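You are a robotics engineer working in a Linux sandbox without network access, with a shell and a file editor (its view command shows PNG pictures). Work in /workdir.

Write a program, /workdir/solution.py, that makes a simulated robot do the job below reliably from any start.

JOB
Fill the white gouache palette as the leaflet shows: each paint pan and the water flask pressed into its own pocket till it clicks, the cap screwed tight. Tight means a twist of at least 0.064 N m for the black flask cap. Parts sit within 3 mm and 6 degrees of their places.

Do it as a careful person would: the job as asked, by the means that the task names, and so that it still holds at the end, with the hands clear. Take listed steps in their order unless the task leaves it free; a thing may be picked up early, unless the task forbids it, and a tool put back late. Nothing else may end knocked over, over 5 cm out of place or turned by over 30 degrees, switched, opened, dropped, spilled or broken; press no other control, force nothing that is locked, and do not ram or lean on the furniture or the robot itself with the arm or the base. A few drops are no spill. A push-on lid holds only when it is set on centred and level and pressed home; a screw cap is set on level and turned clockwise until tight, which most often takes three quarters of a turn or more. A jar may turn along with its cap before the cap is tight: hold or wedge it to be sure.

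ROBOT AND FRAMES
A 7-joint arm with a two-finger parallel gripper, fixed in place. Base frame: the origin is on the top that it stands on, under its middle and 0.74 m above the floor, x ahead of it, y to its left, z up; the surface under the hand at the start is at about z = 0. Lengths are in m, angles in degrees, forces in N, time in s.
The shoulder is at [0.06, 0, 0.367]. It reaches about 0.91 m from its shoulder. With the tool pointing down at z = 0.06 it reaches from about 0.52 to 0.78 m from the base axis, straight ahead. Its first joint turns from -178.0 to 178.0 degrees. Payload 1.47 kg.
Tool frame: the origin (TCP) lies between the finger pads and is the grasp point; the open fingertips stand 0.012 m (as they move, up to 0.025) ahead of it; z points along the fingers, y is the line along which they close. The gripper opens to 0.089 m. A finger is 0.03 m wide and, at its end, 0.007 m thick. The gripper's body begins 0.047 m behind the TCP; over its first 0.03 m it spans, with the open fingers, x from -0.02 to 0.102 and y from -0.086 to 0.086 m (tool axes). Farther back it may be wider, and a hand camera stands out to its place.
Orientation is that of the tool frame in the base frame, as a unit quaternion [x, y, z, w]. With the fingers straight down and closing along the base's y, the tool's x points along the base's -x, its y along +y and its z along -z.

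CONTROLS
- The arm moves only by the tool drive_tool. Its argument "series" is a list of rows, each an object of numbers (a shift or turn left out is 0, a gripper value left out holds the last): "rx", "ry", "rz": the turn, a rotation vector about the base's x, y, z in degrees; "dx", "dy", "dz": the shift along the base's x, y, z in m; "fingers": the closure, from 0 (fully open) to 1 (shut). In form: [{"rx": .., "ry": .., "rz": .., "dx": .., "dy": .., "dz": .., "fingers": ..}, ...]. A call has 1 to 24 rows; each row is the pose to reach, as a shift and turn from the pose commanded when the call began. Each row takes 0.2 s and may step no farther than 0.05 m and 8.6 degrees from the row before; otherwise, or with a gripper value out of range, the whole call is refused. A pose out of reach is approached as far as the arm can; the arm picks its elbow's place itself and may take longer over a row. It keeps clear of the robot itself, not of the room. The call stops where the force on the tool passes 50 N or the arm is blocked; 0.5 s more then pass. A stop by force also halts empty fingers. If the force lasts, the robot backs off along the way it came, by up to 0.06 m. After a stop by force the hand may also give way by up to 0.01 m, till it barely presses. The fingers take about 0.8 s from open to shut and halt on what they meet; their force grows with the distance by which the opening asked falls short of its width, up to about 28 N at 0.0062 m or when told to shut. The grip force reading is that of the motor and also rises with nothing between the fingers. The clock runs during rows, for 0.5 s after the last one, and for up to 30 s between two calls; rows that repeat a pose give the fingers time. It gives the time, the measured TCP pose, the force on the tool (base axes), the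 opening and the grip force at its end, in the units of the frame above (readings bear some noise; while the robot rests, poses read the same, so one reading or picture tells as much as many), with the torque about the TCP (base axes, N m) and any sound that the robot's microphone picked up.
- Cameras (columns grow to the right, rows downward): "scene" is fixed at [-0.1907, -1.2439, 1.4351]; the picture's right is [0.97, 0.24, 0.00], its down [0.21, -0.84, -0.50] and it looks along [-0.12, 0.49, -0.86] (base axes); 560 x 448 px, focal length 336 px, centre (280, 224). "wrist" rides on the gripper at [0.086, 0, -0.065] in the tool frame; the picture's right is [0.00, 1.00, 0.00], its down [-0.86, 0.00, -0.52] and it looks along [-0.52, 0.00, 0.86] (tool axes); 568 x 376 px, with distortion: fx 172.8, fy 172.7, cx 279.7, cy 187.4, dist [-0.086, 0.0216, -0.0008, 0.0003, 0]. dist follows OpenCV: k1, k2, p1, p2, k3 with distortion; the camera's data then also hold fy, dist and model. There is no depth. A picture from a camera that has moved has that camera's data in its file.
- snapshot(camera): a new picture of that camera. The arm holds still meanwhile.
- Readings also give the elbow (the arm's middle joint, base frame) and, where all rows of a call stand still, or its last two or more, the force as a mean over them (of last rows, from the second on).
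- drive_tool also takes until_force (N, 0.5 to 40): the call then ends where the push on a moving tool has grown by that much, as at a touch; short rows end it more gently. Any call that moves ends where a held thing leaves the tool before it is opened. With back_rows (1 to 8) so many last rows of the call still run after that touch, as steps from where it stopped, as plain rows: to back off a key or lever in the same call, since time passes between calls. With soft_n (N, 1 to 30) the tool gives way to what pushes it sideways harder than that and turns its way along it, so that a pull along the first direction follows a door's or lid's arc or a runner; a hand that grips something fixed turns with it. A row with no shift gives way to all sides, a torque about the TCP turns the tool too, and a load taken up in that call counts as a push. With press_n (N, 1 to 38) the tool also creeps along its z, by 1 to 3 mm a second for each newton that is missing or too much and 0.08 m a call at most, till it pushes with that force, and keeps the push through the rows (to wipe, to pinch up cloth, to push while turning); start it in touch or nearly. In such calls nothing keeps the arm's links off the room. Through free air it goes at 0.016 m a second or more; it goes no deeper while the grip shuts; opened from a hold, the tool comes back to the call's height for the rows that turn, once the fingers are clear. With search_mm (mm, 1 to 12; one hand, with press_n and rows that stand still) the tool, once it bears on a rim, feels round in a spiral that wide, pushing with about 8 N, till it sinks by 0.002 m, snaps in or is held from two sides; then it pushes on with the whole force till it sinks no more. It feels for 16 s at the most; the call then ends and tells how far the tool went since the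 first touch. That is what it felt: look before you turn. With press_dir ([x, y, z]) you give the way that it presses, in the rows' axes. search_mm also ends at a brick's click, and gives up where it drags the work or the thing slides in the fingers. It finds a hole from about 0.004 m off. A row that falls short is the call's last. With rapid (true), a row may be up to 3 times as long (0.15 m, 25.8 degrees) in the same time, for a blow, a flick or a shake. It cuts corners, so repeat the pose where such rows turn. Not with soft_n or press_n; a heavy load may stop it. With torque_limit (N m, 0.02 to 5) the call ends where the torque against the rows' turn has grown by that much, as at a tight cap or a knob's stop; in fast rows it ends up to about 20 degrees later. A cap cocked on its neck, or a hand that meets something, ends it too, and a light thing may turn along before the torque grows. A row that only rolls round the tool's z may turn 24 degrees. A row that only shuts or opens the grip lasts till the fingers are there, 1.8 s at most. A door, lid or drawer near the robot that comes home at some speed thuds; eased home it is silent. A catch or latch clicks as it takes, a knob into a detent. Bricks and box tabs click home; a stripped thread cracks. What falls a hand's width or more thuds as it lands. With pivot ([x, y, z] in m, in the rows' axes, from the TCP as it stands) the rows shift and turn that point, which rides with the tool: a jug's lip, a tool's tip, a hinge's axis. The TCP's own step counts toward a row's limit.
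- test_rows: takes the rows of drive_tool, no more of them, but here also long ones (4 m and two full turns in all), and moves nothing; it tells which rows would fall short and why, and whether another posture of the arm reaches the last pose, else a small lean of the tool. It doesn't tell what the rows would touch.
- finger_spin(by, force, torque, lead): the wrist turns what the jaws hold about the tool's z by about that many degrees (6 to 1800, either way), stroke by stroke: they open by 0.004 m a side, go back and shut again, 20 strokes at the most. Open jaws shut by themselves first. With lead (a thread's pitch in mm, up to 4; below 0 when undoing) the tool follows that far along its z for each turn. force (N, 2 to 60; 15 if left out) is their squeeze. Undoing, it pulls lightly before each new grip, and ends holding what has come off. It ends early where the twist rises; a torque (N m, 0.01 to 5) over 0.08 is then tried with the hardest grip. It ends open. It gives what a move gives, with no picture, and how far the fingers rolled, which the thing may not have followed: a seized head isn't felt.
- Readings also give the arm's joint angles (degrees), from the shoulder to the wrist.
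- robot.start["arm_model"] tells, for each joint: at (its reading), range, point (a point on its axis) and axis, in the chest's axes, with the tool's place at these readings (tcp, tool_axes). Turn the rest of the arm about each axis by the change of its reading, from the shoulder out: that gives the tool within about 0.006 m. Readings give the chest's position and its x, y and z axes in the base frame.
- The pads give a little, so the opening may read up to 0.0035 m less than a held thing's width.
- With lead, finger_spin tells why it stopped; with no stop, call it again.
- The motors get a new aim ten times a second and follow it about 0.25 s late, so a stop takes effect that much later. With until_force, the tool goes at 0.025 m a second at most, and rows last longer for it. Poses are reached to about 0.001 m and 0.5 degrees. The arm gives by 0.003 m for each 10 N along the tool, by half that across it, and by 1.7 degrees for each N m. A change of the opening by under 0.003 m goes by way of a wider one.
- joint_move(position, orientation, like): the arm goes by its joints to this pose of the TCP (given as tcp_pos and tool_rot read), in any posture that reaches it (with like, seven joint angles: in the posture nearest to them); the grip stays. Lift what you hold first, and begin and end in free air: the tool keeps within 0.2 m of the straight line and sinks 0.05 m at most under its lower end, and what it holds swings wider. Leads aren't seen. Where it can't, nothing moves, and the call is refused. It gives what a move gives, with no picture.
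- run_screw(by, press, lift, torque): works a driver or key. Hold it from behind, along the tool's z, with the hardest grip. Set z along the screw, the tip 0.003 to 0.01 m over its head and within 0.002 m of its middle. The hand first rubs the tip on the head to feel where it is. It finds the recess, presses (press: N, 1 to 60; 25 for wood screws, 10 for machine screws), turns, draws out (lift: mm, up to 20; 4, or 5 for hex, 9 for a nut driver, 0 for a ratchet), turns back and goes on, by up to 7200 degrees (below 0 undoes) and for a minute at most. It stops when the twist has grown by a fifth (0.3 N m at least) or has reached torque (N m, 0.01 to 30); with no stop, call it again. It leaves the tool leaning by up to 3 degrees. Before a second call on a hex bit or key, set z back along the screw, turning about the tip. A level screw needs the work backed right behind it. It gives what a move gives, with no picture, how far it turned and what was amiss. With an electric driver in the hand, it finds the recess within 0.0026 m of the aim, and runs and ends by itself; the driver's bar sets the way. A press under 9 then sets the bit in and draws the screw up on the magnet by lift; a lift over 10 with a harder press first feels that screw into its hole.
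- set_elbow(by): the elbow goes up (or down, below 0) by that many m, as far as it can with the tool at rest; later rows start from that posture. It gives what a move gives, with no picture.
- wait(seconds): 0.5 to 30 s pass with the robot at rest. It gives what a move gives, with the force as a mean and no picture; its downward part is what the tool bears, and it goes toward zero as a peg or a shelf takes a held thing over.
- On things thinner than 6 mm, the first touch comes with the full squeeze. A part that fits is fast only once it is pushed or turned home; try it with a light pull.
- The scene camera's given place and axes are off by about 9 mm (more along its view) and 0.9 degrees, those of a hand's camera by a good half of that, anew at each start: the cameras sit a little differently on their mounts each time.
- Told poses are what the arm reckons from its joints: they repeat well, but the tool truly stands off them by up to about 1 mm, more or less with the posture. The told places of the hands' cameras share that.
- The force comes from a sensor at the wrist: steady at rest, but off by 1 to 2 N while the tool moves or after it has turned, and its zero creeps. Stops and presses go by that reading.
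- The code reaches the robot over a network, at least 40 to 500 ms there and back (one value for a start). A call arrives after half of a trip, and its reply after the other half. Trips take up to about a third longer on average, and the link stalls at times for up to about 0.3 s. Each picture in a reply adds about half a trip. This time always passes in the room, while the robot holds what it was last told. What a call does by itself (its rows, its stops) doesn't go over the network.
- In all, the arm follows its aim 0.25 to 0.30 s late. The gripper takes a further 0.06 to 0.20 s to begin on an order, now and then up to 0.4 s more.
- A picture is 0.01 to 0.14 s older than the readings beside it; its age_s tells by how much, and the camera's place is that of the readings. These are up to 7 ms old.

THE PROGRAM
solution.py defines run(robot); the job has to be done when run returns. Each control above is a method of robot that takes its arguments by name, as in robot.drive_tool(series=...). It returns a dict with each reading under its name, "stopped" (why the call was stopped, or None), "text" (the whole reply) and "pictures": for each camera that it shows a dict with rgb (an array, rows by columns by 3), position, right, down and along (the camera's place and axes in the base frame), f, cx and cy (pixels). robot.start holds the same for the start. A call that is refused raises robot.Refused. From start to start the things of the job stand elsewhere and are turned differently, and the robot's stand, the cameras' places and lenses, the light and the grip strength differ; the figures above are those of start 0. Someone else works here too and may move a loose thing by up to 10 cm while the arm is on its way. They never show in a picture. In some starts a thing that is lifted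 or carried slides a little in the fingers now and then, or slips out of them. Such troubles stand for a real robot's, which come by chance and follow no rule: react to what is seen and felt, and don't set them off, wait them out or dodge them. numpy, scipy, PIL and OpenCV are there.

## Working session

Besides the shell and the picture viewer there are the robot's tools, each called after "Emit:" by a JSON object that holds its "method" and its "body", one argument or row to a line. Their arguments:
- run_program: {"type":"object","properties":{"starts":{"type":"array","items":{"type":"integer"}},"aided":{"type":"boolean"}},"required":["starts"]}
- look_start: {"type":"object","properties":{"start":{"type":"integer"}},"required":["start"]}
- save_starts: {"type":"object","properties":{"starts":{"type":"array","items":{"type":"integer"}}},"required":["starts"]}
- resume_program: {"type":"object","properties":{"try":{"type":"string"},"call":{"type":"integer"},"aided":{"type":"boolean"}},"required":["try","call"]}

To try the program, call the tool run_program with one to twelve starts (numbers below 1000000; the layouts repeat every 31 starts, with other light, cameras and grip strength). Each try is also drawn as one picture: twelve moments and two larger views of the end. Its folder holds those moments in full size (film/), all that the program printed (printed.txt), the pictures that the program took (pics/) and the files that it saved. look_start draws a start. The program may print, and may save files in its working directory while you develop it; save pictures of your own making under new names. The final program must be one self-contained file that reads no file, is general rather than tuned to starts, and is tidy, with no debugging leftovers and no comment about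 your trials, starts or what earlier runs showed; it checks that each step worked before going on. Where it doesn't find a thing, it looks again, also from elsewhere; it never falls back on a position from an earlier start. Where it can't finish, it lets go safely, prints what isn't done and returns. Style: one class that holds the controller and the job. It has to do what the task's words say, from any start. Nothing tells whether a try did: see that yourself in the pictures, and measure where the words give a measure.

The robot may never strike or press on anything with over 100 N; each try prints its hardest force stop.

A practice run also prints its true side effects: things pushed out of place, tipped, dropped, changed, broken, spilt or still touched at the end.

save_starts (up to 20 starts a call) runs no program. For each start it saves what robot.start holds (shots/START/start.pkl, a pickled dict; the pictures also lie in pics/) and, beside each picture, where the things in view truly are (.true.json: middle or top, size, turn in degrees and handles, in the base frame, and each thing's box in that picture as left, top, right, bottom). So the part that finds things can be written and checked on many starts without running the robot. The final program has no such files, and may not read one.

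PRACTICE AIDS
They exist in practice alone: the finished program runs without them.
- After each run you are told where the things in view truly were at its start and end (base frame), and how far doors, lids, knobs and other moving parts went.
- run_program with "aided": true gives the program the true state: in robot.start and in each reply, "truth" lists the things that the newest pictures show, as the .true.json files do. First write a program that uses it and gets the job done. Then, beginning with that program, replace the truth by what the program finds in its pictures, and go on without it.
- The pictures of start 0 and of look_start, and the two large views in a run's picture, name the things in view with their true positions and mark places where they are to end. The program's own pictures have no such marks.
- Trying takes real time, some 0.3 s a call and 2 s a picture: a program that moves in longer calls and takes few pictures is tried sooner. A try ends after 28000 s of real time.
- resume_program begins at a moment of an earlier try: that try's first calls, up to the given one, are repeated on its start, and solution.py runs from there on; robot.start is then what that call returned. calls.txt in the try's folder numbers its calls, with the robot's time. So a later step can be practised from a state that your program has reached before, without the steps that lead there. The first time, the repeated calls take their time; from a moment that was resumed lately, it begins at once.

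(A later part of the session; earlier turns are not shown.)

Emit:
{"method": "run_program", "body": {
  "starts": [1,14,23,16,10,24],
  "aided": true
}}

```text
start 1: the program ran to its end; ended at 505 s after 347 calls; force stops 0; side effects: none; picture: runs/024_start1/film.png
truly, at the start (base frame, m): yellow paint pan middle [0.086, 0.314, 0.016], turned -109.0 degrees; orange paint pan middle [0.625, 0.256, 0.007], turned -53.0 degrees; red paint pan middle [0.263, 0.469, 0.007], turned 76.0 degrees; blue paint pan middle [0.16, 0.201, 0.015], turned -32.0 degrees; green paint pan middle [0.619, 0.394, 0.007], turned 115.0 degrees; brown paint pan middle [0.102, 0.407, 0.016], turned -114.0 degrees; water flask middle [0.534, 0.279, 0.035], turned 151.0 degrees; black flask cap middle [0.33, 0.465, 0.013], turned -87.0 degrees; white gouache palette middle [0.26, 0.33, 0.02], turned 0.0 degrees; gouache work board middle [0.26, 0.33, 0.008], turned 0.0 degrees; gouache set leaflet middle [0.26, 0.592, 0.133], turned 0.0 degrees
truly, at the end (base frame, m): yellow paint pan middle [0.159, 0.307, 0.026], turned 179.0 degrees; orange paint pan middle [0.186, 0.307, 0.026], turned 0.0 degrees; red paint pan middle [0.213, 0.307, 0.026], turned 180.0 degrees; blue paint pan middle [0.24, 0.307, 0.026], turned 0.0 degrees; green paint pan middle [0.267, 0.307, 0.026], turned 179.0 degrees; brown paint pan middle [0.294, 0.307, 0.026], turned 179.0 degrees; water flask middle [0.351, 0.329, 0.045], turned 180.0 degrees; black flask cap middle [0.351, 0.329, 0.067], turned -38.0 degrees; white gouache palette middle [0.259, 0.329, 0.02], turned 0.0 degrees; gouache work board middle [0.26, 0.329, 0.008], turned 0.0 degrees; gouache set leaflet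 middle [0.26, 0.592, 0.133], turned 0.0 degrees
[125] red   pressing again orange
[351] cap centring the arm
[401] cap SETBACK it swung round in the fingers
[488] cap   spin [ 0.3 -0.6 -2.7] 715.0 the twist at the wrist rose to the torque asked for
[490] cap   pressing again flask
The palette is filled and the cap is tight.
catches 7 {'pop', 'snap'} cpu 36 shots 66

start 14: the program ran to its end; ended at 789 s after 745 calls; force stops 0; side effects: none; picture: runs/024_start14/film.png
truly, at the start (base frame, m): yellow paint pan middle [0.319, 0.422, 0.016], turned -96.0 degrees; orange paint pan middle [0.534, 0.473, 0.01], turned 121.0 degrees; red paint pan middle [0.269, 0.193, 0.012], turned 18.0 degrees; blue paint pan middle [0.26, 0.343, 0.016], turned 50.0 degrees; green paint pan middle [0.73, 0.232, 0.016], turned -167.0 degrees; brown paint pan middle [0.417, 0.188, 0.007], turned -69.0 degrees; water flask middle [0.511, 0.164, 0.02], turned -80.0 degrees; black flask cap middle [0.65, 0.443, 0.017], turned 10.0 degrees; teal t-shirt middle [0.046, 0.478, 0.036], its own corners (two of the hem, then the upper outer ends) [[0.028, 0.469, 0.025], [0.049, 0.463, 0.005], [0.065, 0.538, 0.005], [0.07, 0.373, 0.012]], the middle of its top edge [0.108, 0.474, 0.005], 19% lying open; sample basket middle [0.05, 0.47, 0.03], turned 0.0 degrees; gouache set leaflet middle [0.514, 0.596, 0.133], turned 1.0 degrees; white gouache palette middle [0.56, 0.33, 0.02], turned 0.0 degrees; gouache work board middle [0.56, 0.33, 0.008], turned 0.0 degrees
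truly, at the end (base frame, m): yellow paint pan middle [0.461, 0.308, 0.026], turned 179.0 degrees; orange paint pan middle [0.488, 0.308, 0.026], turned 179.0 degrees; red paint pan middle [0.515, 0.308, 0.026], turned 180.0 degrees; blue paint pan middle [0.542, 0.308, 0.026], turned 0.0 degrees; green paint pan middle [0.569, 0.308, 0.026], turned 180.0 degrees; brown paint pan middle [0.596, 0.307, 0.026], turned 0.0 degrees; water flask middle [0.653, 0.329, 0.045], turned -179.0 degrees; black flask cap middle [0.653, 0.329, 0.067], turned -83.0 degrees; white gouache palette middle [0.561, 0.33, 0.02], turned 0.0 degrees; gouache work board middle [0.56, 0.33, 0.008], turned 0.0 degrees; gouache set leaflet middle [0.514, 0.596, 0.133], turned 1.0 degrees
[148] orange centring the arm
[151] orange joint move refused
[151] orange SETBACK there is no clear way for the arm
[183] orange centring the arm
[186] orange joint move refused
[186] orange SETBACK there is no clear way for the arm
[219] orange centring the arm
[222] orange joint move refused
[222] orange SETBACK there is no clear way for the arm
[254] orange centring the arm
[257] orange joint move refused
[512] flask SETBACK the arm was stopped on its way (None)
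[514] flask centring the arm
[517] flask joint move refused
[548] flask centring the arm
[767] cap   spin [-0.2 -0.6 -3.8] 726.0 the twist at the wrist rose to the torque asked for
[770] cap   pressing again flask
The palette is filled and the cap is tight.
catches 7 {'pop', 'snap'} cpu 45 shots 72

start 23: the program ran to its end; ended at 766 s after 1147 calls; force stops 0; side effects: none; picture: runs/024_start23/film.png
truly, at the start (base frame, m): yellow paint pan middle [0.775, 0.185, 0.011], turned 119.0 degrees; orange paint pan middle [0.2, 0.007, 0.007], turned 84.0 degrees; red paint pan middle [0.588, 0.274, 0.016], turned 144.0 degrees; blue paint pan middle [0.57, 0.346, 0.016], turned 117.0 degrees; green paint pan middle [0.39, -0.19, 0.014], turned 77.0 degrees; brown paint pan middle [0.624, 0.307, 0.016], turned 150.0 degrees; water flask middle [0.326, 0.156, 0.015], turned -98.0 degrees; black flask cap middle [0.317, 0.064, 0.017], turned 170.0 degrees; gouache set leaflet middle [0.659, -0.107, 0.133], turned -135.0 degrees; white gouache palette middle [0.474, 0.078, 0.02], turned -135.0 degrees; gouache work board middle [0.474, 0.078, 0.008], turned -135.0 degrees; checked neckerchief middle [0.228, -0.396, 0.021], its own corners [[0.182, -0.403, 0.001], [0.192, -0.29, 0.004], [0.253, -0.333, 0.025], [0.257, -0.55, 0.001]], 26% lying open
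truly, at the end (base frame, m): yellow paint pan middle [0.528, 0.164, 0.026], turned 45.0 degrees; orange paint pan middle [0.509, 0.145, 0.026], turned 45.0 degrees; red paint pan middle [0.49, 0.126, 0.026], turned 45.0 degrees; blue paint pan middle [0.471, 0.107, 0.026], turned 45.0 degrees; green paint pan middle [0.452, 0.087, 0.026], turned -135.0 degrees; brown paint pan middle [0.433, 0.068, 0.026], turned 45.0 degrees; water flask middle [0.473, 0.333, 0.026], turned -120.0 degrees; black flask cap middle [0.317, 0.063, 0.017], turned 170.0 degrees; white gouache palette middle [0.473, 0.078, 0.02], turned -135.0 degrees; gouache work board middle [0.474, 0.077, 0.008], turned -135.0 degrees; gouache set leaflet middle [0.659, -0.107, 0.133], turned -135.0 degrees; sample basket middle [0.933, 0.339, 0.03], turned -135.0 degrees; teal t-shirt middle [0.942, 0.337, 0.036], its own corners (two of the hem, then the upper outer ends) [[0.948, 0.355, 0.025], [0.93, 0.345, 0.005], [0.971, 0.281, 0.005], [0.851, 0.394, 0.012]], the middle of its top edge [0.895, 0.295, 0.005], 19% lying open
[163] orange centring the arm
[308] green   pressing again blue
[419] flask   pressing again brown
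[464] flask centring the arm
[464] flask SETBACK there is no clear way for the arm
[498] flask centring the arm
[498] flask SETBACK there is no clear way for the arm
[531] flask centring the arm
[531] flask SETBACK there is no clear way for the arm
[564] flask centring the arm
[564] flask SETBACK there is no clear way for the arm
[598] flask centring the arm
[598] flask SETBACK there is no clear way for the arm
[631] flask centring the arm
[631] flask SETBACK there is no clear way for the arm
[664] flask centring the arm
[664] flask SETBACK there is no clear way for the arm
[697] flask centring the arm
[697] flask SETBACK there is no clear way for the arm
[730] flask centring the arm
[730] flask SETBACK there is no clear way for the arm
Stopped: flask: there is no clear way for the arm. Not done: flask, cap.
catches 6 {'snap'} cpu 50 shots 56

start 16: the program ran to its end; ended at 560 s after 374 calls; force stops 0; side effects: none; picture: runs/024_start16/film.png
truly, at the start (base frame, m): yellow paint pan middle [0.566, 0.384, 0.016], turned -21.0 degrees; orange paint pan middle [0.456, 0.058, 0.007], turned -51.0 degrees; green paint pan middle [0.762, 0.151, 0.007], turned -176.0 degrees; water flask middle [0.375, 0.156, 0.035], turned 43.0 degrees; black flask cap middle [0.726, 0.232, 0.014], turned 60.0 degrees; white gouache palette middle [0.41, 0.28, 0.02], turned 0.0 degrees; gouache work board middle [0.41, 0.28, 0.008], turned 0.0 degrees
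truly, at the end (base frame, m): yellow paint pan middle [0.31, 0.257, 0.026], turned 0.0 degrees; orange paint pan middle [0.337, 0.257, 0.026], turned 0.0 degrees; red paint pan middle [0.364, 0.257, 0.026], turned 0.0 degrees; blue paint pan middle [0.391, 0.257, 0.026], turned 0.0 degrees; green paint pan middle [0.418, 0.257, 0.026], turned 180.0 degrees; brown paint pan middle [0.445, 0.257, 0.026], turned 0.0 degrees; water flask middle [0.502, 0.279, 0.045], turned 0.0 degrees; black flask cap middle [0.502, 0.279, 0.067], turned 61.0 degrees; white gouache palette middle [0.41, 0.279, 0.02], turned 0.0 degrees; gouache work board middle [0.41, 0.28, 0.008], turned 0.0 degrees; gouache set leaflet middle [0.499, 0.543, 0.133], turned -2.0 degrees
[97] orange   pressing again yellow
[164] blue centring the arm
[200] blue SETBACK the arm was stopped on its way (stopped in row 8: the held thing left the tool; the comman
[318] green SETBACK the arm was stopped on its way (None)
[456] cap SETBACK the arm was stopped on its way (stopped in row 10: the held thing left the tool; the comma
[543] cap   spin [ 0.2  0.8 -4.6] 715.0 the twist at the wrist rose to the torque asked for
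[545] cap   pressing again flask
The palette is filled and the cap is tight.
catches 7 {'pop', 'snap'} cpu 49 shots 74

start 10: the program ran to its end; ended at 562 s after 343 calls; force stops 0; side effects: none; picture: runs/024_start10/film.png
truly, at the start (base frame, m): orange paint pan middle [0.448, -0.157, 0.016], turned -32.0 degrees; red paint pan middle [0.613, 0.252, 0.016], turned 147.0 degrees; blue paint pan middle [0.54, 0.179, 0.016], turned 112.0 degrees; green paint pan middle [0.444, 0.195, 0.007], turned 100.0 degrees; brown paint pan middle [0.65, 0.186, 0.016], turned 110.0 degrees; water flask middle [0.268, -0.309, 0.015], turned 116.0 degrees; black flask cap middle [0.396, -0.28, 0.008], turned 102.0 degrees; white gouache palette middle [0.474, 0.007, 0.02], turned -135.0 degrees; gouache work board middle [0.474, 0.007, 0.008], turned -135.0 degrees; gouache set leaflet middle [0.659, -0.178, 0.133], turned -135.0 degrees; checked neckerchief middle [0.228, -0.467, 0.021], its own corners [[0.182, -0.474, 0.001], [0.192, -0.361, 0.004], [0.253, -0.404, 0.025], [0.257, -0.62, 0.001]], 26% lying open
truly, at the end (base frame, m): yellow paint pan middle [0.529, 0.093, 0.026], turned -135.0 degrees; orange paint pan middle [0.51, 0.074, 0.026], turned -135.0 degrees; red paint pan middle [0.49, 0.055, 0.026], turned 45.0 degrees; blue paint pan middle [0.471, 0.036, 0.026], turned 45.0 degrees; green paint pan middle [0.452, 0.017, 0.026], turned 45.0 degrees; brown paint pan middle [0.433, -0.002, 0.026], turned 45.0 degrees; water flask middle [0.408, -0.058, 0.045], turned -135.0 degrees; black flask cap middle [0.408, -0.058, 0.067], turned 165.0 degrees; white gouache palette middle [0.473, 0.007, 0.02], turned -135.0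 degrees; gouache work board middle [0.473, 0.007, 0.008], turned -135.0 degrees; gouache set leaflet middle [0.659, -0.178, 0.133], turned -135.0 degrees
[392] flask centring the arm
[489] cap   searched [ 3.8 -5.3 -2.5] [-1.0, 9.2, 5.1] None
[542] cap   spin [ 0.3 -1.2 -1.6] 695.0 the twist at the wrist rose to the torque asked for
[545] cap   pressing again flask
The palette is filled and the cap is tight.
catches 7 {'pop', 'snap'} cpu 52 shots 66

start 24: the program ran to its end; ended at 667 s after 443 calls; force stops 0; side effects: none; picture: runs/024_start24/film.png
truly, at the start (base frame, m): yellow paint pan middle [0.458, 0.177, 0.016], turned -52.0 degrees; orange paint pan middle [0.83, -0.152, 0.007], turned 134.0 degrees; red paint pan middle [0.333, 0.141, 0.011], turned 110.0 degrees; blue paint pan middle [0.457, 0.121, 0.016], turned -30.0 degrees; green paint pan middle [0.613, -0.346, 0.007], turned -129.0 degrees; brown paint pan middle [0.451, -0.139, 0.016], turned 174.0 degrees; water flask middle [0.648, -0.032, 0.035], turned -9.0 degrees; black flask cap middle [0.687, -0.365, 0.017], turned 179.0 degrees; teal t-shirt middle [0.3, 0.376, 0.036], its own corners (two of the hem, then the upper outer ends) [[0.281, 0.383, 0.025], [0.291, 0.364, 0.005], [0.356, 0.405, 0.005], [0.242, 0.285, 0.012]], the middle of its top edge [0.341, 0.329, 0.005], 19% lying open; sample basket middle [0.297, 0.368, 0.03], turned -45.0 degrees; gouache set leaflet middle [0.722, 0.111, 0.133], turned -48.0 degrees
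truly, at the end (base frame, m): yellow paint pan middle [0.471, -0.037, 0.026], turned -45.0 degrees; orange paint pan middle [0.49, -0.056, 0.026], turned 135.0 degrees; red paint pan middle [0.509, -0.075, 0.026], turned 135.0 degrees; blue paint pan middle [0.529, -0.094, 0.026], turned -46.0 degrees; green paint pan middle [0.548, -0.113, 0.026], turned -45.0 degrees; brown paint pan middle [0.567, -0.133, 0.026], turned 135.0 degrees; water flask middle [0.622, -0.158, 0.045], turned -44.0 degrees; black flask cap middle [0.622, -0.158, 0.067], turned 166.0 degrees; white gouache palette middle [0.558, -0.092, 0.02], turned -45.0 degrees; gouache work board middle [0.558, -0.092, 0.008], turned -45.0 degrees; gouache set leaflet middle [0.722, 0.111, 0.133], turned -48.0 degrees
[172] orange centring the arm
[177] orange SETBACK there is no clear way for the arm
[256] red centring the arm
[277] red centring the arm
[487] flask   pressing again brown
[646] cap   spin [ 0.7 -1.3 -3.3] 715.0 the twist at the wrist rose to the torque asked for
[648] cap   pressing again flask
The palette is filled and the cap is tight.
catches 7 {'snap', 'pop'} cpu 37 shots 67
```

```bash
cd /workdir; ls; ls runs | tail -30; wc -l src/*.py; cat src/00_head.py src/05_shapes.py src/10_class.py
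```

```text
__pycache__
dev
m_scene0.png
m_scene1.png
m_wrist0.png
m_wrist1.png
pics
runs
shots
solution.py
src
start0
survey.py
v.png
v2.png
009_start24
010_start1
010_start10
010_start12
010_start13
010_start15
010_start16
010_start18
010_start2
010_start23
010_start9
011_start16
012_start0
013_start0
014_start0
015_start0
016_start0
017_start0
018_start0
019_start0
020_start0
021_start0
022_start0
023_start0
024_start1
024_start10
024_start14
024_start16
024_start23
024_start24
  163 src/00_head.py
   69 src/05_shapes.py
   29 src/10_class.py
  216 src/20_arm.py
   77 src/30_cam.py
  141 src/40_palette.py
  110 src/50_detect.py
  274 src/55_fit.py
  118 src/60_plan.py
  225 src/70_job.py
    4 src/90_run.py
 1426 total
"""Fill the gouache palette: six paint pans, the water flask, then the flask's screw cap.

Everything is found with the wrist camera. Poses are 4 x 4 matrices in the base frame. The palette
frame has its origin on the table under the palette's middle, with x towards the flask pocket and y
towards the mixing wells. A part's frame lies in the middle of its bounding box, with z up.
"""
import functools
import heapq
import itertools
from types import SimpleNamespace

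import cv2
import numpy as np
from numpy.lib.stride_tricks import sliding_window_view
from scipy.ndimage import map_coordinates
from scipy.optimize import least_squares
from scipy.spatial.transform import Rotation

# The leaflet's steps. The pans fill the pockets in this order, from the end far from the flask.
PANS = ("yellow", "orange", "red", "blue", "green", "brown")
STEPS = PANS + ("flask", "cap")

# The paints after white balance: hue and its tolerance (degrees), least and greatest saturation.
PAINTS = {"yellow": (77, 12, 0.42, 2.0), "orange": (53, 12, 0.52, 2.0), "red": (28, 11, 0.45, 2.0),
          "blue": (264, 30, 0.28, 2.0), "green": (145, 35, 0.13, 2.0), "brown": (44, 11, 0.16, 0.66)}
FLASK_HUE = 235

# Sizes of the set (half sizes where so named).
HALF = {**dict.fromkeys(PANS, np.array([0.010, 0.016, 0.007])),
        "flask": np.array([0.020, 0.015, 0.026]), "cap": np.array([0.015, 0.015, 0.0075])}
BOARD_HALF, BOARD_TOP = (0.310, 0.125), 0.009
PLATE_HALF, PLATE_TOP = (0.1245, 0.0545), 0.019
CLEATS_HALF, CLEATS_TOP = ((0.088, 0.068), (0.138, 0.039)), 0.0155
PAN_FRAME = SimpleNamespace(at=(-0.0325, -0.022), half=(0.0808, 0.0193), top=0.023)
FLASK_FRAME = SimpleNamespace(at=(0.092, 0.0), half=(0.0244, 0.0194), top=0.029)
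POCKETS = {name: SimpleNamespace(at=(-0.100 + 0.027 * i, -0.022), half=(0.0105, 0.0165), top=0.023)
           for i, name in enumerate(PANS)}
POCKETS["flask"] = SimpleNamespace(at=FLASK_FRAME.at, half=(0.0206, 0.0156), top=FLASK_FRAME.top)
LEAFLET_HALF, LEAFLET_SLOPE = (0.210, 0.165), 54.0
GRIP_LEVEL = {**dict.fromkeys(PANS, -0.0003), "flask": -0.004, "cap": -0.002}
FLASK_SHOULDER, CAP_REST = 0.011, 0.027
WORK_AREA = (0.54, 0.33)

# Fitting: a close-up's pixel size, the cost of an edge that does not show, and the worth of paint against edges.
CELL, MISSING_EDGE, PAINT_WORTH = 0.0004, 0.15, 150.0
LEAST_EDGES, LEAST_PAINT = {**dict.fromkeys(PANS, 0.33), "flask": 0.38, "cap": 0.38}, 0.35
BROAD_FIT = [(24, 0.0025, 0.0008, 3), (12, 0.0015, 0.0004, 4)]
FINE_FIT = [(6, 0.001, 0.0004, 3), (4, 0.0007, 0, 4), (2, 0.0004, 0, 7), (1, 0.0002, 0, 6)]

# Sizes of the robot.
SHOULDER = np.array([0.06, 0.0, 0.367])
UPPER_ARM, UPPER_ARM_KINK = 0.2977, np.radians(10.16)
FOREARM, FOREARM_KINK = 0.3512, np.radians(12.75)
WRIST_BACK, WRIST_ASIDE = 0.247, 0.076
FULL_OPENING = 0.0889

# Handling: the empty hand's least height on its way, how far it stops short of a part, how much wider it opens,
# and how high a part is held over its seat before it goes in.
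CRUISE_HEIGHT, STAND_OFF, GRIP_PLAY = 0.105, 0.045, 0.012
HOVER = {**dict.fromkeys(PANS, 0.015), "flask": 0.02, "cap": 0.018}
UPRIGHT_REGRIP, LYING_REGRIP, LEAST_GAP = 4.0, 11.0, 0.0007
CAP_TORQUE, CAP_LEAD, CAP_TURN, CAP_TRAVEL = 0.11, 3.0, 680.0, 0.005
UP = np.array([0.0, 0.0, 1.0])


def shift(x=0.0, y=0.0, z=0.0):
    pose = np.eye(4)
    pose[:3, 3] = x, y, z
    return pose


def turn(x=0.0, y=0.0, z=0.0):
    """The pose that turns by a rotation vector given in degrees."""
    pose = np.eye(4)
    pose[:3, :3] = cv2.Rodrigues(np.radians([x, y, z], dtype=float))[0]
    return pose


def placed(pose, position):
    """The pose's orientation at another position."""
    result = pose.copy()
    result[:3, 3] = position
    return result


def apply(pose, points):
    return np.asarray(points, float) @ pose[:3, :3].T + pose[:3, 3]


def inverse(pose):
    result = np.eye(4)
    result[:3, :3] = pose[:3, :3].T
    result[:3, 3] = -pose[:3, 3] @ pose[:3, :3]
    return result


def rotation_between(start, end):
    """The rotation vector (base axes, degrees) that leads from one orientation to another."""
    return Rotation.from_matrix(end[:3, :3] @ start[:3, :3].T).as_rotvec(degrees=True)


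def distance(a, b):
    return float(np.linalg.norm(np.asarray(a) - b))


def unit(vector):
    return vector / max(np.linalg.norm(vector), 1e-9)


def wrap(degrees):
    return (degrees + 180.0) % 360.0 - 180.0


def angle_between(a, b):
    return float(np.degrees(np.arccos(np.clip(unit(a) @ unit(b), -1.0, 1.0))))


def pointing_down(yaw):
    return turn(z=yaw) @ turn(y=180.0)


def lean_and_yaw(tool):
    """Split a tool orientation into turn(*lean) @ pointing_down(yaw)."""
    back = -tool[:3, 2]
    lean = unit(np.array([-back[1], back[0], 0.0])) * angle_between(UP, back)
    upright = turn(*-lean) @ tool
    return lean, float(np.degrees(np.arctan2(-upright[0, 1], upright[1, 1])))


def fingertip_reach(opening):
    """How far the fingertips stand ahead of the TCP; they swing on links 55 mm long."""
    return np.sqrt(0.055 ** 2 - (opening / 2 - 0.009) ** 2) - 0.030


def block(frame, at, half, top, foot=0.0, margin=0.0):
    """An upright obstacle, as (pose, half sizes, margin)."""
    return frame @ shift(at[0], at[1], (top + foot) / 2), np.array([half[0], half[1], (top - foot) / 2]), margin


def hidden(points, eyes, middle, half):
    """Which points a box hides from each of the eyes."""
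    rays = eyes[:, None] - points + 1e-9
    centre, spread = (middle - points) / rays, np.abs(half / rays)
    enter, leave = (centre - spread).max(axis=2), (centre + spread).min(axis=2)
    return (enter < leave) & (leave > 0) & (enter < 1)


def by_cost(options):
    return sorted(options, key=lambda pair: pair[0])


def cheapest_first(options, surcharge):
    """Reorder sorted (cost, option) pairs by cost plus surcharge, working out surcharges only as far as needed."""
    waiting = []
    for number, (cost, option) in enumerate(options):
        while waiting and waiting[0][0] <= cost:
            yield heapq.heappop(waiting)[::2]
        total = cost + surcharge(option)
        if np.isfinite(total):
            heapq.heappush(waiting, (total, number, option))
    yield from (entry[::2] for entry in sorted(waiting))


def rectangle(half_x, half_y):
    return np.array([[half_x, -half_y], [half_x, half_y], [-half_x, half_y], [-half_x, -half_y]])


def circle(radius):
    angles = np.radians(np.arange(0, 360, 15))
    return radius * np.c_[np.cos(angles), np.sin(angles)]


def sides(outline):
    """The sides of an outline as (start, end, outward normal)."""
    corners = np.c_[outline, np.zeros(len(outline))]
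    return [(start, end, unit(np.cross(end - start, UP))) for start, end in zip(corners, np.roll(corners, -1, axis=0))]


def loop(outline, z, slopes, soft=False):
    """Edges round an outline, between two faces whose normals rise by these angles. Soft edges show only in profile."""
    return [(start + UP * z, end + UP * z, *(out * np.cos(slope) + UP * np.sin(slope) for slope in np.radians(slopes)), soft)
            for start, end, out in sides(outline)]


def uprights(outline, foot, top, soft=False):
    walls = sides(outline)
    return [(wall[0] + UP * foot, wall[0] + UP * top, wall[2], last[2], soft)
            for wall, last in zip(walls, walls[-1:] + walls)]


def shape(edges, painted=(), solids=()):
    """A part's looks: short pieces of its edges, patches of its paint, and boxes (middle, half) that hide edges."""
    pieces = []
    for start, end, *rest in edges:
        count = max(1, round(distance(start, end) / 0.0045))
        pieces += [(start + (end - start) * (i + 0.5) / count, (end - start) / count, *rest) for i in range(count)]
    points, steps, left, right, soft = map(np.array, zip(*pieces))
    spots, areas = map(np.array, zip(*painted)) if painted else np.zeros((2, 0, 3))
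    return SimpleNamespace(points=points, steps=steps, left=left, right=right, soft=soft, spots=spots, areas=areas,
                           solids=solids)


def pan_shape():
    """A white foot, a band of paint, a thin white rim and paint on top."""
    body = rectangle(0.010, 0.016)
    edges = (loop(body, -0.0063, (0, -90)) + loop(body, -0.001, (0, 0)) + loop(body, 0.0059, (0, 0))
             + loop(body, 0.007, (0, 90), True) + loop(rectangle(0.0086, 0.0146), 0.007, (90, 90))
             + uprights(body, -0.0063, 0.007))
    painted = [([x, y, 0.007], UP * 2.1e-5) for x in np.linspace(-0.0065, 0.0065, 4) for y in np.linspace(-0.0125, 0.0125, 6)]
    painted += [(start + (end - start) * share + UP * 0.0025, out * distance(start, end) * 0.0014)
                for start, end, out in sides(body) for share in np.linspace(0.1, 0.9, 5)]
    return shape(edges, painted)


def flask_shape():
    body, neck = rectangle(0.020, 0.015), circle(0.0098)
    edges = (loop(body, -0.026, (0, -90)) + loop(body, FLASK_SHOULDER, (0, 45)) + uprights(body, -0.026, FLASK_SHOULDER)
             + loop(rectangle(0.0175, 0.0125), 0.0135, (45, 90), True) + loop(neck, 0.026, (0, 90))
             + loop(circle(0.008), 0.026, (90, 90)) + uprights(neck, 0.015, 0.026, True))
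    return shape(edges, solids=[((0.0, 0.0, -0.007), (0.0175, 0.0125, 0.018)), ((0.0, 0.0, 0.019), (0.0068, 0.0068, 0.0065))])


def cap_shape():
    rim = circle(0.015)
    return shape(loop(rim, -0.0075, (0, -90)) + loop(rim, 0.0075, (0, 90)) + uprights(rim, -0.0075, 0.0075, True))


STAND = [block(np.eye(4), (0.0, 0.041), (0.138, 0.177), 0.102, foot=0.066, margin=0.002),
         block(np.eye(4), (0.0, 0.0), (0.11, 0.11), 0.066), block(np.eye(4), (-0.095, 0.17), (0.04, 0.04), 1.0)]
SHAPES = {**dict.fromkeys(PANS, pan_shape()), "flask": flask_shape(), "cap": cap_shape()}


class PaletteFiller:
    """Finds the palette and its loose parts, and fits the parts in the leaflet's order."""

    def __init__(self, robot):
        self.robot = robot
        self.random = np.random.default_rng(0)
        self.sounds = []
        self.take_readings(robot.start)
        self.mount = inverse(self.tool) @ self.told_camera(robot.start["pictures"]["wrist"])
        self.mount_error = np.eye(4)
        self.white = None
        self.palette = None
        self.leaflet = None
        self.clutter_map = None
        self.clutter = []
        self.parts = {}
        self.last_view = None
        self.close_views = []
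        self.seated = []
        self.held = None
        self.failed_grasps = []

    def require(self, condition, complaint):
        if not condition:
            raise RuntimeError(complaint)

    def note(self, *words):
        print(f"[{self.reply['t']:.0f}]", *words)
```

```bash
cd /workdir; cat src/20_arm.py src/30_cam.py
```

```text
    # ------------------------------------------------------------------ arm

    def command(self, control, **arguments):
        """Call a control and keep its readings."""
        reply = getattr(self.robot, control)(**arguments)
        self.take_readings(reply)
        return reply

    def take_readings(self, reply):
        self.reply = reply
        self.tool = shift(*reply["tcp_pos"])
        self.tool[:3, :3] = Rotation.from_quat(reply["tool_rot"]).as_matrix()
        self.sounds += str(reply.get("heard") or "").replace(",", " ").split()

    def rows(self, path):
        keys = ("dx", "dy", "dz", "rx", "ry", "rz")
        steps = (np.r_[pose[:3, 3] - self.tool[:3, 3], rotation_between(self.tool, pose)] for pose in path)
        return [dict(zip(keys, map(float, step))) for step in steps]

    def drive(self, path, **options):
        """Drive through closely spaced poses. Tells whether that went without a stop."""
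        while path:
            rows = self.rows(path[:20])
            goal, path = path[:20][-1], path[20:]
            reply = self.command("drive_tool", series=rows, **options)
            if reply["stopped"] or distance(goal[:3, 3], self.tool[:3, 3]) > 0.004:
                return False
        return True

    def straight(self, start, goal, step=0.04):
        way, spin = goal[:3, 3] - start[:3, 3], rotation_between(start, goal)
        count = int(max(np.linalg.norm(way) / step, np.linalg.norm(spin) / 7.0)) + 1
        return [placed(turn(*spin * share) @ start, start[:3, 3] + way * share)
                for share in np.arange(1, count + 1) / count]

    def slide(self, goal, step=0.04, **options):
        return self.drive(self.straight(self.tool, goal, step), **options)

    def swing(self, start, goal, extra_yaw):
        """Poses on an arc round the shoulder, with the hand turning by extra_yaw beyond the short way."""
        ends = []
        for pose in (start, goal):
            x, y, z = pose[:3, 3] - SHOULDER
            lean, yaw = lean_and_yaw(pose)
            ends.append(np.r_[np.hypot(x, y), np.arctan2(y, x), z, yaw, lean])
        change = ends[1] - ends[0]
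        change[3] = wrap(change[3]) + extra_yaw
        length = np.linalg.norm([change[0], change[1] * max(ends[0][0], ends[1][0]), change[2]])
        count = int(max(length / 0.04, (abs(change[3]) + np.linalg.norm(change[4:])) / 7.5)) + 1
        path = []
        for share in np.arange(1, count + 1) / count:
            radius, bearing, z, yaw, *lean = ends[0] + change * share
            position = SHOULDER + [radius * np.cos(bearing), radius * np.sin(bearing), z]
            path.append(placed(turn(*lean) @ pointing_down(yaw), position))
        return path

    def posture(self, tool):
        """The arm's posture for a tool pose, with the elbow up."""
        axis = tool[:3, 2]
        outward = unit((tool[:3, 3] - SHOULDER) * [1, 1, 0])
        aside = unit(outward - axis * (outward @ axis))
        for _ in range(3):
            way = tool[:3, 3] - WRIST_BACK * axis - WRIST_ASIDE * aside - SHOULDER
            stretch = np.linalg.norm(way)
            rise, ahead = np.arcsin(way[2] / stretch), unit(way * [1, 1, 0])
            upper, lower = (np.arccos(np.clip((stretch ** 2 + a ** 2 - b ** 2) / (2 * stretch * a), -1.0, 1.0))
                            for a, b in ((UPPER_ARM, FOREARM), (FOREARM, UPPER_ARM)))
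            pitch = rise - lower - FOREARM_KINK
            forearm = ahead * np.cos(pitch) + UP * np.sin(pitch)
            aside = unit(forearm - axis * (forearm @ axis))
            aside = aside if aside @ outward + aside[2] > 0 else -aside
        hinge, elbow_hinge = np.cross(aside, axis), np.cross(UP, ahead)
        shoulder = np.pi / 2 - rise - upper - UPPER_ARM_KINK
        joints = np.degrees([np.arctan2(way[1], way[0]), shoulder, 0.0, np.pi / 2 - pitch - shoulder,
                             np.arctan2(np.cross(elbow_hinge, hinge) @ forearm, elbow_hinge @ hinge),
                             np.arctan2(forearm @ aside, forearm @ axis),
                             np.arctan2(-aside @ tool[:3, 1], aside @ tool[:3, 0])])
        return SimpleNamespace(stretch=stretch, bend=joints[5], roll=joints[6], joints=joints)

    def strain(self, tool):
        """A cost that is zero for an easy posture and passes one near the arm's limits."""
        arm = self.posture(tool)
        return (max(0.0, (arm.stretch - 0.615) / 0.025) ** 3 + max(0.0, (0.20 - arm.stretch) / 0.06) ** 2
                + max(0.0, (abs(arm.roll) - 140.0) / 35.0) ** 2 + max(0.0, (20.0 - arm.bend) / 60.0))

    @functools.lru_cache(maxsize=64)
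    def hand_spheres(self, opening):
        """The hand and wrist as rows of x, y, z and radius in the tool frame."""
        tip, pad = fingertip_reach(opening), opening / 2
        half = [(x, pad + y, tip - back, 0.0) for x in np.linspace(-0.015, 0.015, 5)
                for back, thick in ((0, 0.007), (0.006, 0.007), (0.013, 0.007), (0.02, 0.011), (0.035, 0.011))
                for y in (0.0, thick)]
        for x in (-0.006, 0.006):
            half += [(x, pad + 0.014, tip - 0.046, 0.012), (x, pad + 0.026, tip - 0.061, 0.017),
                     (x, pad / 2 + 0.032, tip / 2 - 0.076, 0.018), (x, 0.035, -0.09, 0.025)]
        half += [(0.0, 0.02, -0.068, 0.025), (0.084, 0.012, -0.068, 0.024)]
        middle = [(0.055, 0.0, -0.09, 0.025), (0.0, 0.0, -0.115, 0.052), (0.0, 0.0, -0.16, 0.052),
                  (0.0, 0.0, -WRIST_BACK, WRIST_ASIDE + 0.04)]
        return np.vstack([half, np.array(half) * [1, -1, 1, 1], middle])

    def moving_spheres(self):
        """The hand as it is now, with the part that it holds."""
        spheres = self.hand_spheres(self.reply["gripper_width"])
        if self.held:
            outline = np.array(list(itertools.product((-1, 0, 1), repeat=3))) * HALF[self.held.name]
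            spheres = np.vstack([spheres, np.c_[apply(self.held.in_hand, outline), np.zeros(27)]])
        return spheres

    def obstacles(self, skip=None):
        """All that the hand has to keep clear of, but for the part named, as stacked boxes with margins."""
        boxes = [block(np.eye(4), (0, 0), (3, 3), 0.0, foot=-1.0)] + STAND + self.clutter
        if self.palette is not None:
            boxes += [block(self.palette, (0, 0), BOARD_HALF, BOARD_TOP, foot=-0.1),
                      block(self.palette, (0, 0), PLATE_HALF, PLATE_TOP)]
            boxes += [block(self.palette, (0, 0), half, CLEATS_TOP) for half in CLEATS_HALF]
            boxes += [block(self.palette, wall.at, wall.half, wall.top) for wall in (PAN_FRAME, FLASK_FRAME)]
            boxes.append(block(self.leaflet @ turn(x=LEAFLET_SLOPE), (0, LEAFLET_HALF[1]),
                               np.add(LEAFLET_HALF, (0.015, 0.0)), 0.0, foot=-0.2, margin=0.005))
        boxes += [(pose, HALF[name], 0.0) for name, pose in self.parts.items() if name != skip]
        return self.stacked(boxes)

    def stacked(self, boxes):
        poses, halves, margins = map(np.array, zip(*boxes))
        return poses[:, :3, :3], poses[:, None, :3, 3], halves[:, None], margins[:, None]

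    def clearance(self, tool, spheres, obstacles):
        """The smallest gap between spheres that ride on the tool and the obstacles."""
        axes, middles, halves, margins = obstacles
        beyond = np.abs((apply(tool, spheres[:, :3]) - middles) @ axes) - halves
        gaps = np.linalg.norm(np.maximum(beyond, 0.0), axis=2) + np.minimum(beyond.max(axis=2), 0.0)
        return float((gaps - margins - spheres[:, 3]).min())

    def in_reach(self, path):
        sample = path[::-1][::len(path) // 24 + 1][::-1]
        try:
            return "fall short" not in self.robot.test_rows(series=self.rows(sample))["text"]
        except self.robot.Refused:
            return False

    def drawn_back(self, tool, height):
        """The pose that the tool has once it has backed up along its axis to that height."""
        return tool @ shift(z=max(height - tool[2, 3], 0.0) / min(tool[2, 2], -0.3))

    def route(self, goal, then=()):
        """The lowest clear path (back, across, forward) to goal from where the poses in `then` can be reached."""
        spheres, obstacles = self.moving_spheres(), self.obstacles()

        def last_roll(extra_yaw):
            poses = [self.tool] + self.swing(self.tool, goal, extra_yaw)
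            rolls = [self.reply["joint angles"][6]] + [self.posture(pose).roll for pose in poses[::-2][::-1]]
            return abs(np.unwrap(rolls, period=360.0)[-1])

        def is_clear(path, gap):
            return all(self.clearance(pose, spheres, obstacles) > gap
                       for start, end in zip(path, path[1:]) for pose in self.straight(start, end, 0.012))

        nearby = (distance(self.tool[:3, 3], goal[:3, 3]) < 0.03
                  and np.linalg.norm(rotation_between(self.tool, goal)) < 15.0)
        lowest = max(self.tool[2, 3], goal[2, 3], 0.0 if self.held or nearby else CRUISE_HEIGHT)
        extra_yaw, tests = min((0.0, -360.0, 360.0), key=last_roll), 0
        for height in lowest + np.array([0.0, 0.012, 0.025, 0.05, 0.08, 0.12, 0.17, 0.23]):
            start, end = self.drawn_back(self.tool, height), self.drawn_back(goal, height)
            across = self.swing(start, end, extra_yaw)
            if is_clear([start] + across, 0.008) and is_clear([end, goal], 0.0):
                path = self.straight(self.tool, start) + across + self.straight(end, goal)
                if self.in_reach(path + list(then)):
                    return path
                tests += 1
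                if tests == 2:
                    break
        return None

    def raise_elbow(self, roll):
        """Back off into free air, and there move by the joints to the elbow-up posture with that roll."""
        spheres, obstacles = self.moving_spheres(), self.obstacles()
        for back in np.arange(0.0, 0.25, 0.03):
            raised = self.tool @ shift(z=-back)
            goal = raised @ turn(z=roll - self.posture(raised).roll)
            if min(self.clearance(raised @ turn(z=way), spheres, obstacles) for way in range(0, 360, 30)) > 0.04:
                self.slide(raised)
                try:
                    self.command("joint_move", position=goal[:3, 3].tolist(), like=self.posture(goal).joints.tolist(),
                                 orientation=Rotation.from_matrix(goal[:3, :3]).as_quat().tolist())
                except self.robot.Refused:
                    self.note("joint move refused")
                return

    def centre_arm(self):
        """Take the hand out into free air at an easy reach, from where most poses can be got to."""
        self.raise_elbow(float(np.clip(self.reply["joint angles"][6], -150.0, 150.0)))
        outward = unit((self.palette[:3, 3] if self.palette is not None else self.tool[:3, 3]) * [1, 1, 0])
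        easy = placed(pointing_down(np.degrees(np.arctan2(-outward[1], -outward[0]))), outward * 0.45 + UP * 0.2)
        path = self.route(easy)
        if path and self.drive(path):
            self.raise_elbow(0.0)

    def travel(self, goals):
        """Go to the first of the (pose, poses to follow, label) that there is a route to, and return its label."""
        if abs(self.reply["joint angles"][2]) > 25.0 and not self.held:
            self.raise_elbow(float(np.clip(self.reply["joint angles"][6], -150.0, 150.0)))
        goals = iter(goals)
        first = list(itertools.islice(goals, 3))
        for batch in (first, itertools.chain(first, itertools.islice(goals, 40))):
            for goal, then, label in batch:
                path = self.route(goal, then)
                if path:
                    self.require(self.drive(path), f"the arm was stopped on its way ({self.reply['stopped']})")
                    return label
            if batch is first and first:
                self.note("centring the arm")
                self.centre_arm()
        raise RuntimeError("there is no clear way for the arm")

    def set_opening(self, opening):
        self.command("drive_tool", series=[{"fingers": float(np.clip(1 - opening / FULL_OPENING, 0, 1))}])

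    # ------------------------------------------------------------------ camera

    def told_camera(self, picture):
        camera = shift(*picture["position"])
        axes = np.array([picture["right"], picture["down"], picture["along"]]).T
        camera[:3, :3] = Rotation.from_matrix(axes).as_matrix()
        return camera

    def as_view(self, picture, on_hand=True):
        camera = self.told_camera(picture)
        view = SimpleNamespace(rgb=picture["rgb"].astype(np.float32), told=camera, tool=self.tool,
                               focal=np.array([picture["f"], picture.get("fy", picture["f"])]),
                               centre=np.array([picture["cx"], picture["cy"]]), dist=picture.get("dist", np.zeros(5)))
        in_the_way = [[0.016, 0.0, 0.026]]
        if self.held:
            in_the_way += list(apply(self.held.in_hand, SHAPES[self.held.name].points))
        view.last_row = self.project(view, apply(self.tool, in_the_way))[:, 1].min() - 3.0 if on_hand else len(view.rgb)
        return view

    def shoot(self):
        self.last_view = self.as_view(self.robot.snapshot(camera="wrist")["pictures"]["wrist"])
        return self.last_view

    def eye(self, view):
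        """Where the camera stood."""
        return (view.told @ self.mount_error)[:3, 3]

    def project(self, view, points, mount_error=None):
        """Pixel positions of points; those behind or far beside the camera land outside the picture."""
        camera = view.told @ (self.mount_error if mount_error is None else mount_error)
        local = apply(inverse(camera), points)
        x, y = np.moveaxis(np.clip(local[..., :2] / np.maximum(local[..., 2:], 1e-6), -3.0, 3.0), -1, 0)
        k1, k2, p1, p2, k3 = view.dist
        r2 = x * x + y * y
        gain = 1 + r2 * (k1 + r2 * (k2 + r2 * k3))
        bent = (x * gain + 2 * p1 * x * y + p2 * (r2 + 2 * x * x), y * gain + 2 * p2 * x * y + p1 * (r2 + 2 * y * y))
        return np.stack(bent, axis=-1) * view.focal + view.centre

    def in_sight(self, view, pixels, margin=2.0):
        """Which pixels lie in the picture and above the fingers."""
        x, y = pixels[..., 0], pixels[..., 1]
        return (x > margin) & (x < view.rgb.shape[1] - 1 - margin) & (y > margin) & (y < view.last_row - margin)

    def top_view(self, view, frame, half, cell):
        """The picture laid out on a frame's xy plane (columns along x, rows along y), and where it is valid."""
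        x, y = (np.arange(-round(h / cell), round(h / cell) + 1) * cell for h in half)
        pixels = self.project(view, apply(frame, np.stack([*np.meshgrid(x, y), np.zeros((len(y), len(x)))], -1)))
        image = cv2.remap(view.rgb, pixels.astype(np.float32), None, cv2.INTER_LINEAR, borderMode=cv2.BORDER_REPLICATE)
        return image, self.in_sight(view, pixels)

    def blocked(self, eye, target, size, obstacles):
        """Whether something stands between an eye and a thing of that size."""
        shares = np.linspace(0.3, 0.9, 7)[:, None]
        return self.clearance(np.eye(4), np.c_[target + (eye - target) * shares, size * (1 - shares)], obstacles) < 0

    def look_at(self, target, height, cost=lambda tool, eye: 0.0):
        """Take a picture of a point from about that height above it, with the hand pointing down."""
        spheres, obstacles = self.moving_spheres(), self.obstacles()
        options = []
        for yaw, ahead, aside, rise in itertools.product(range(0, 360, 15), (0.1, 0.4), (-0.8, -0.4, 0, 0.4, 0.8),
                                                         (1.0, 1.3)):
            tool = pointing_down(yaw)
            eye = target + apply(tool, [ahead, aside, -1.0]) * height * rise
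            tool = placed(tool, eye - apply(tool, self.mount[:3, 3]))
            effort = distance(tool[:3, 3], self.tool[:3, 3]) + angle_between(tool[:3, 0], self.tool[:3, 0]) / 400
            options.append((cost(tool, eye) + effort + 2 * aside ** 4 + 2 * (rise - 1), (tool, eye)))

        def surcharge(option):
            tool, eye = option
            if self.strain(tool) > 1.0 or self.clearance(tool, spheres, obstacles) < 0.015:
                return np.inf
            return (2 * self.strain(tool) + abs(self.posture(tool).roll - self.reply["joint angles"][6]) / 800
                    + 5.0 * self.blocked(eye, target, 0.025, obstacles))

        self.travel((tool, (), None) for _, (tool, _) in cheapest_first(by_cost(options), surcharge))
        return self.shoot()
```

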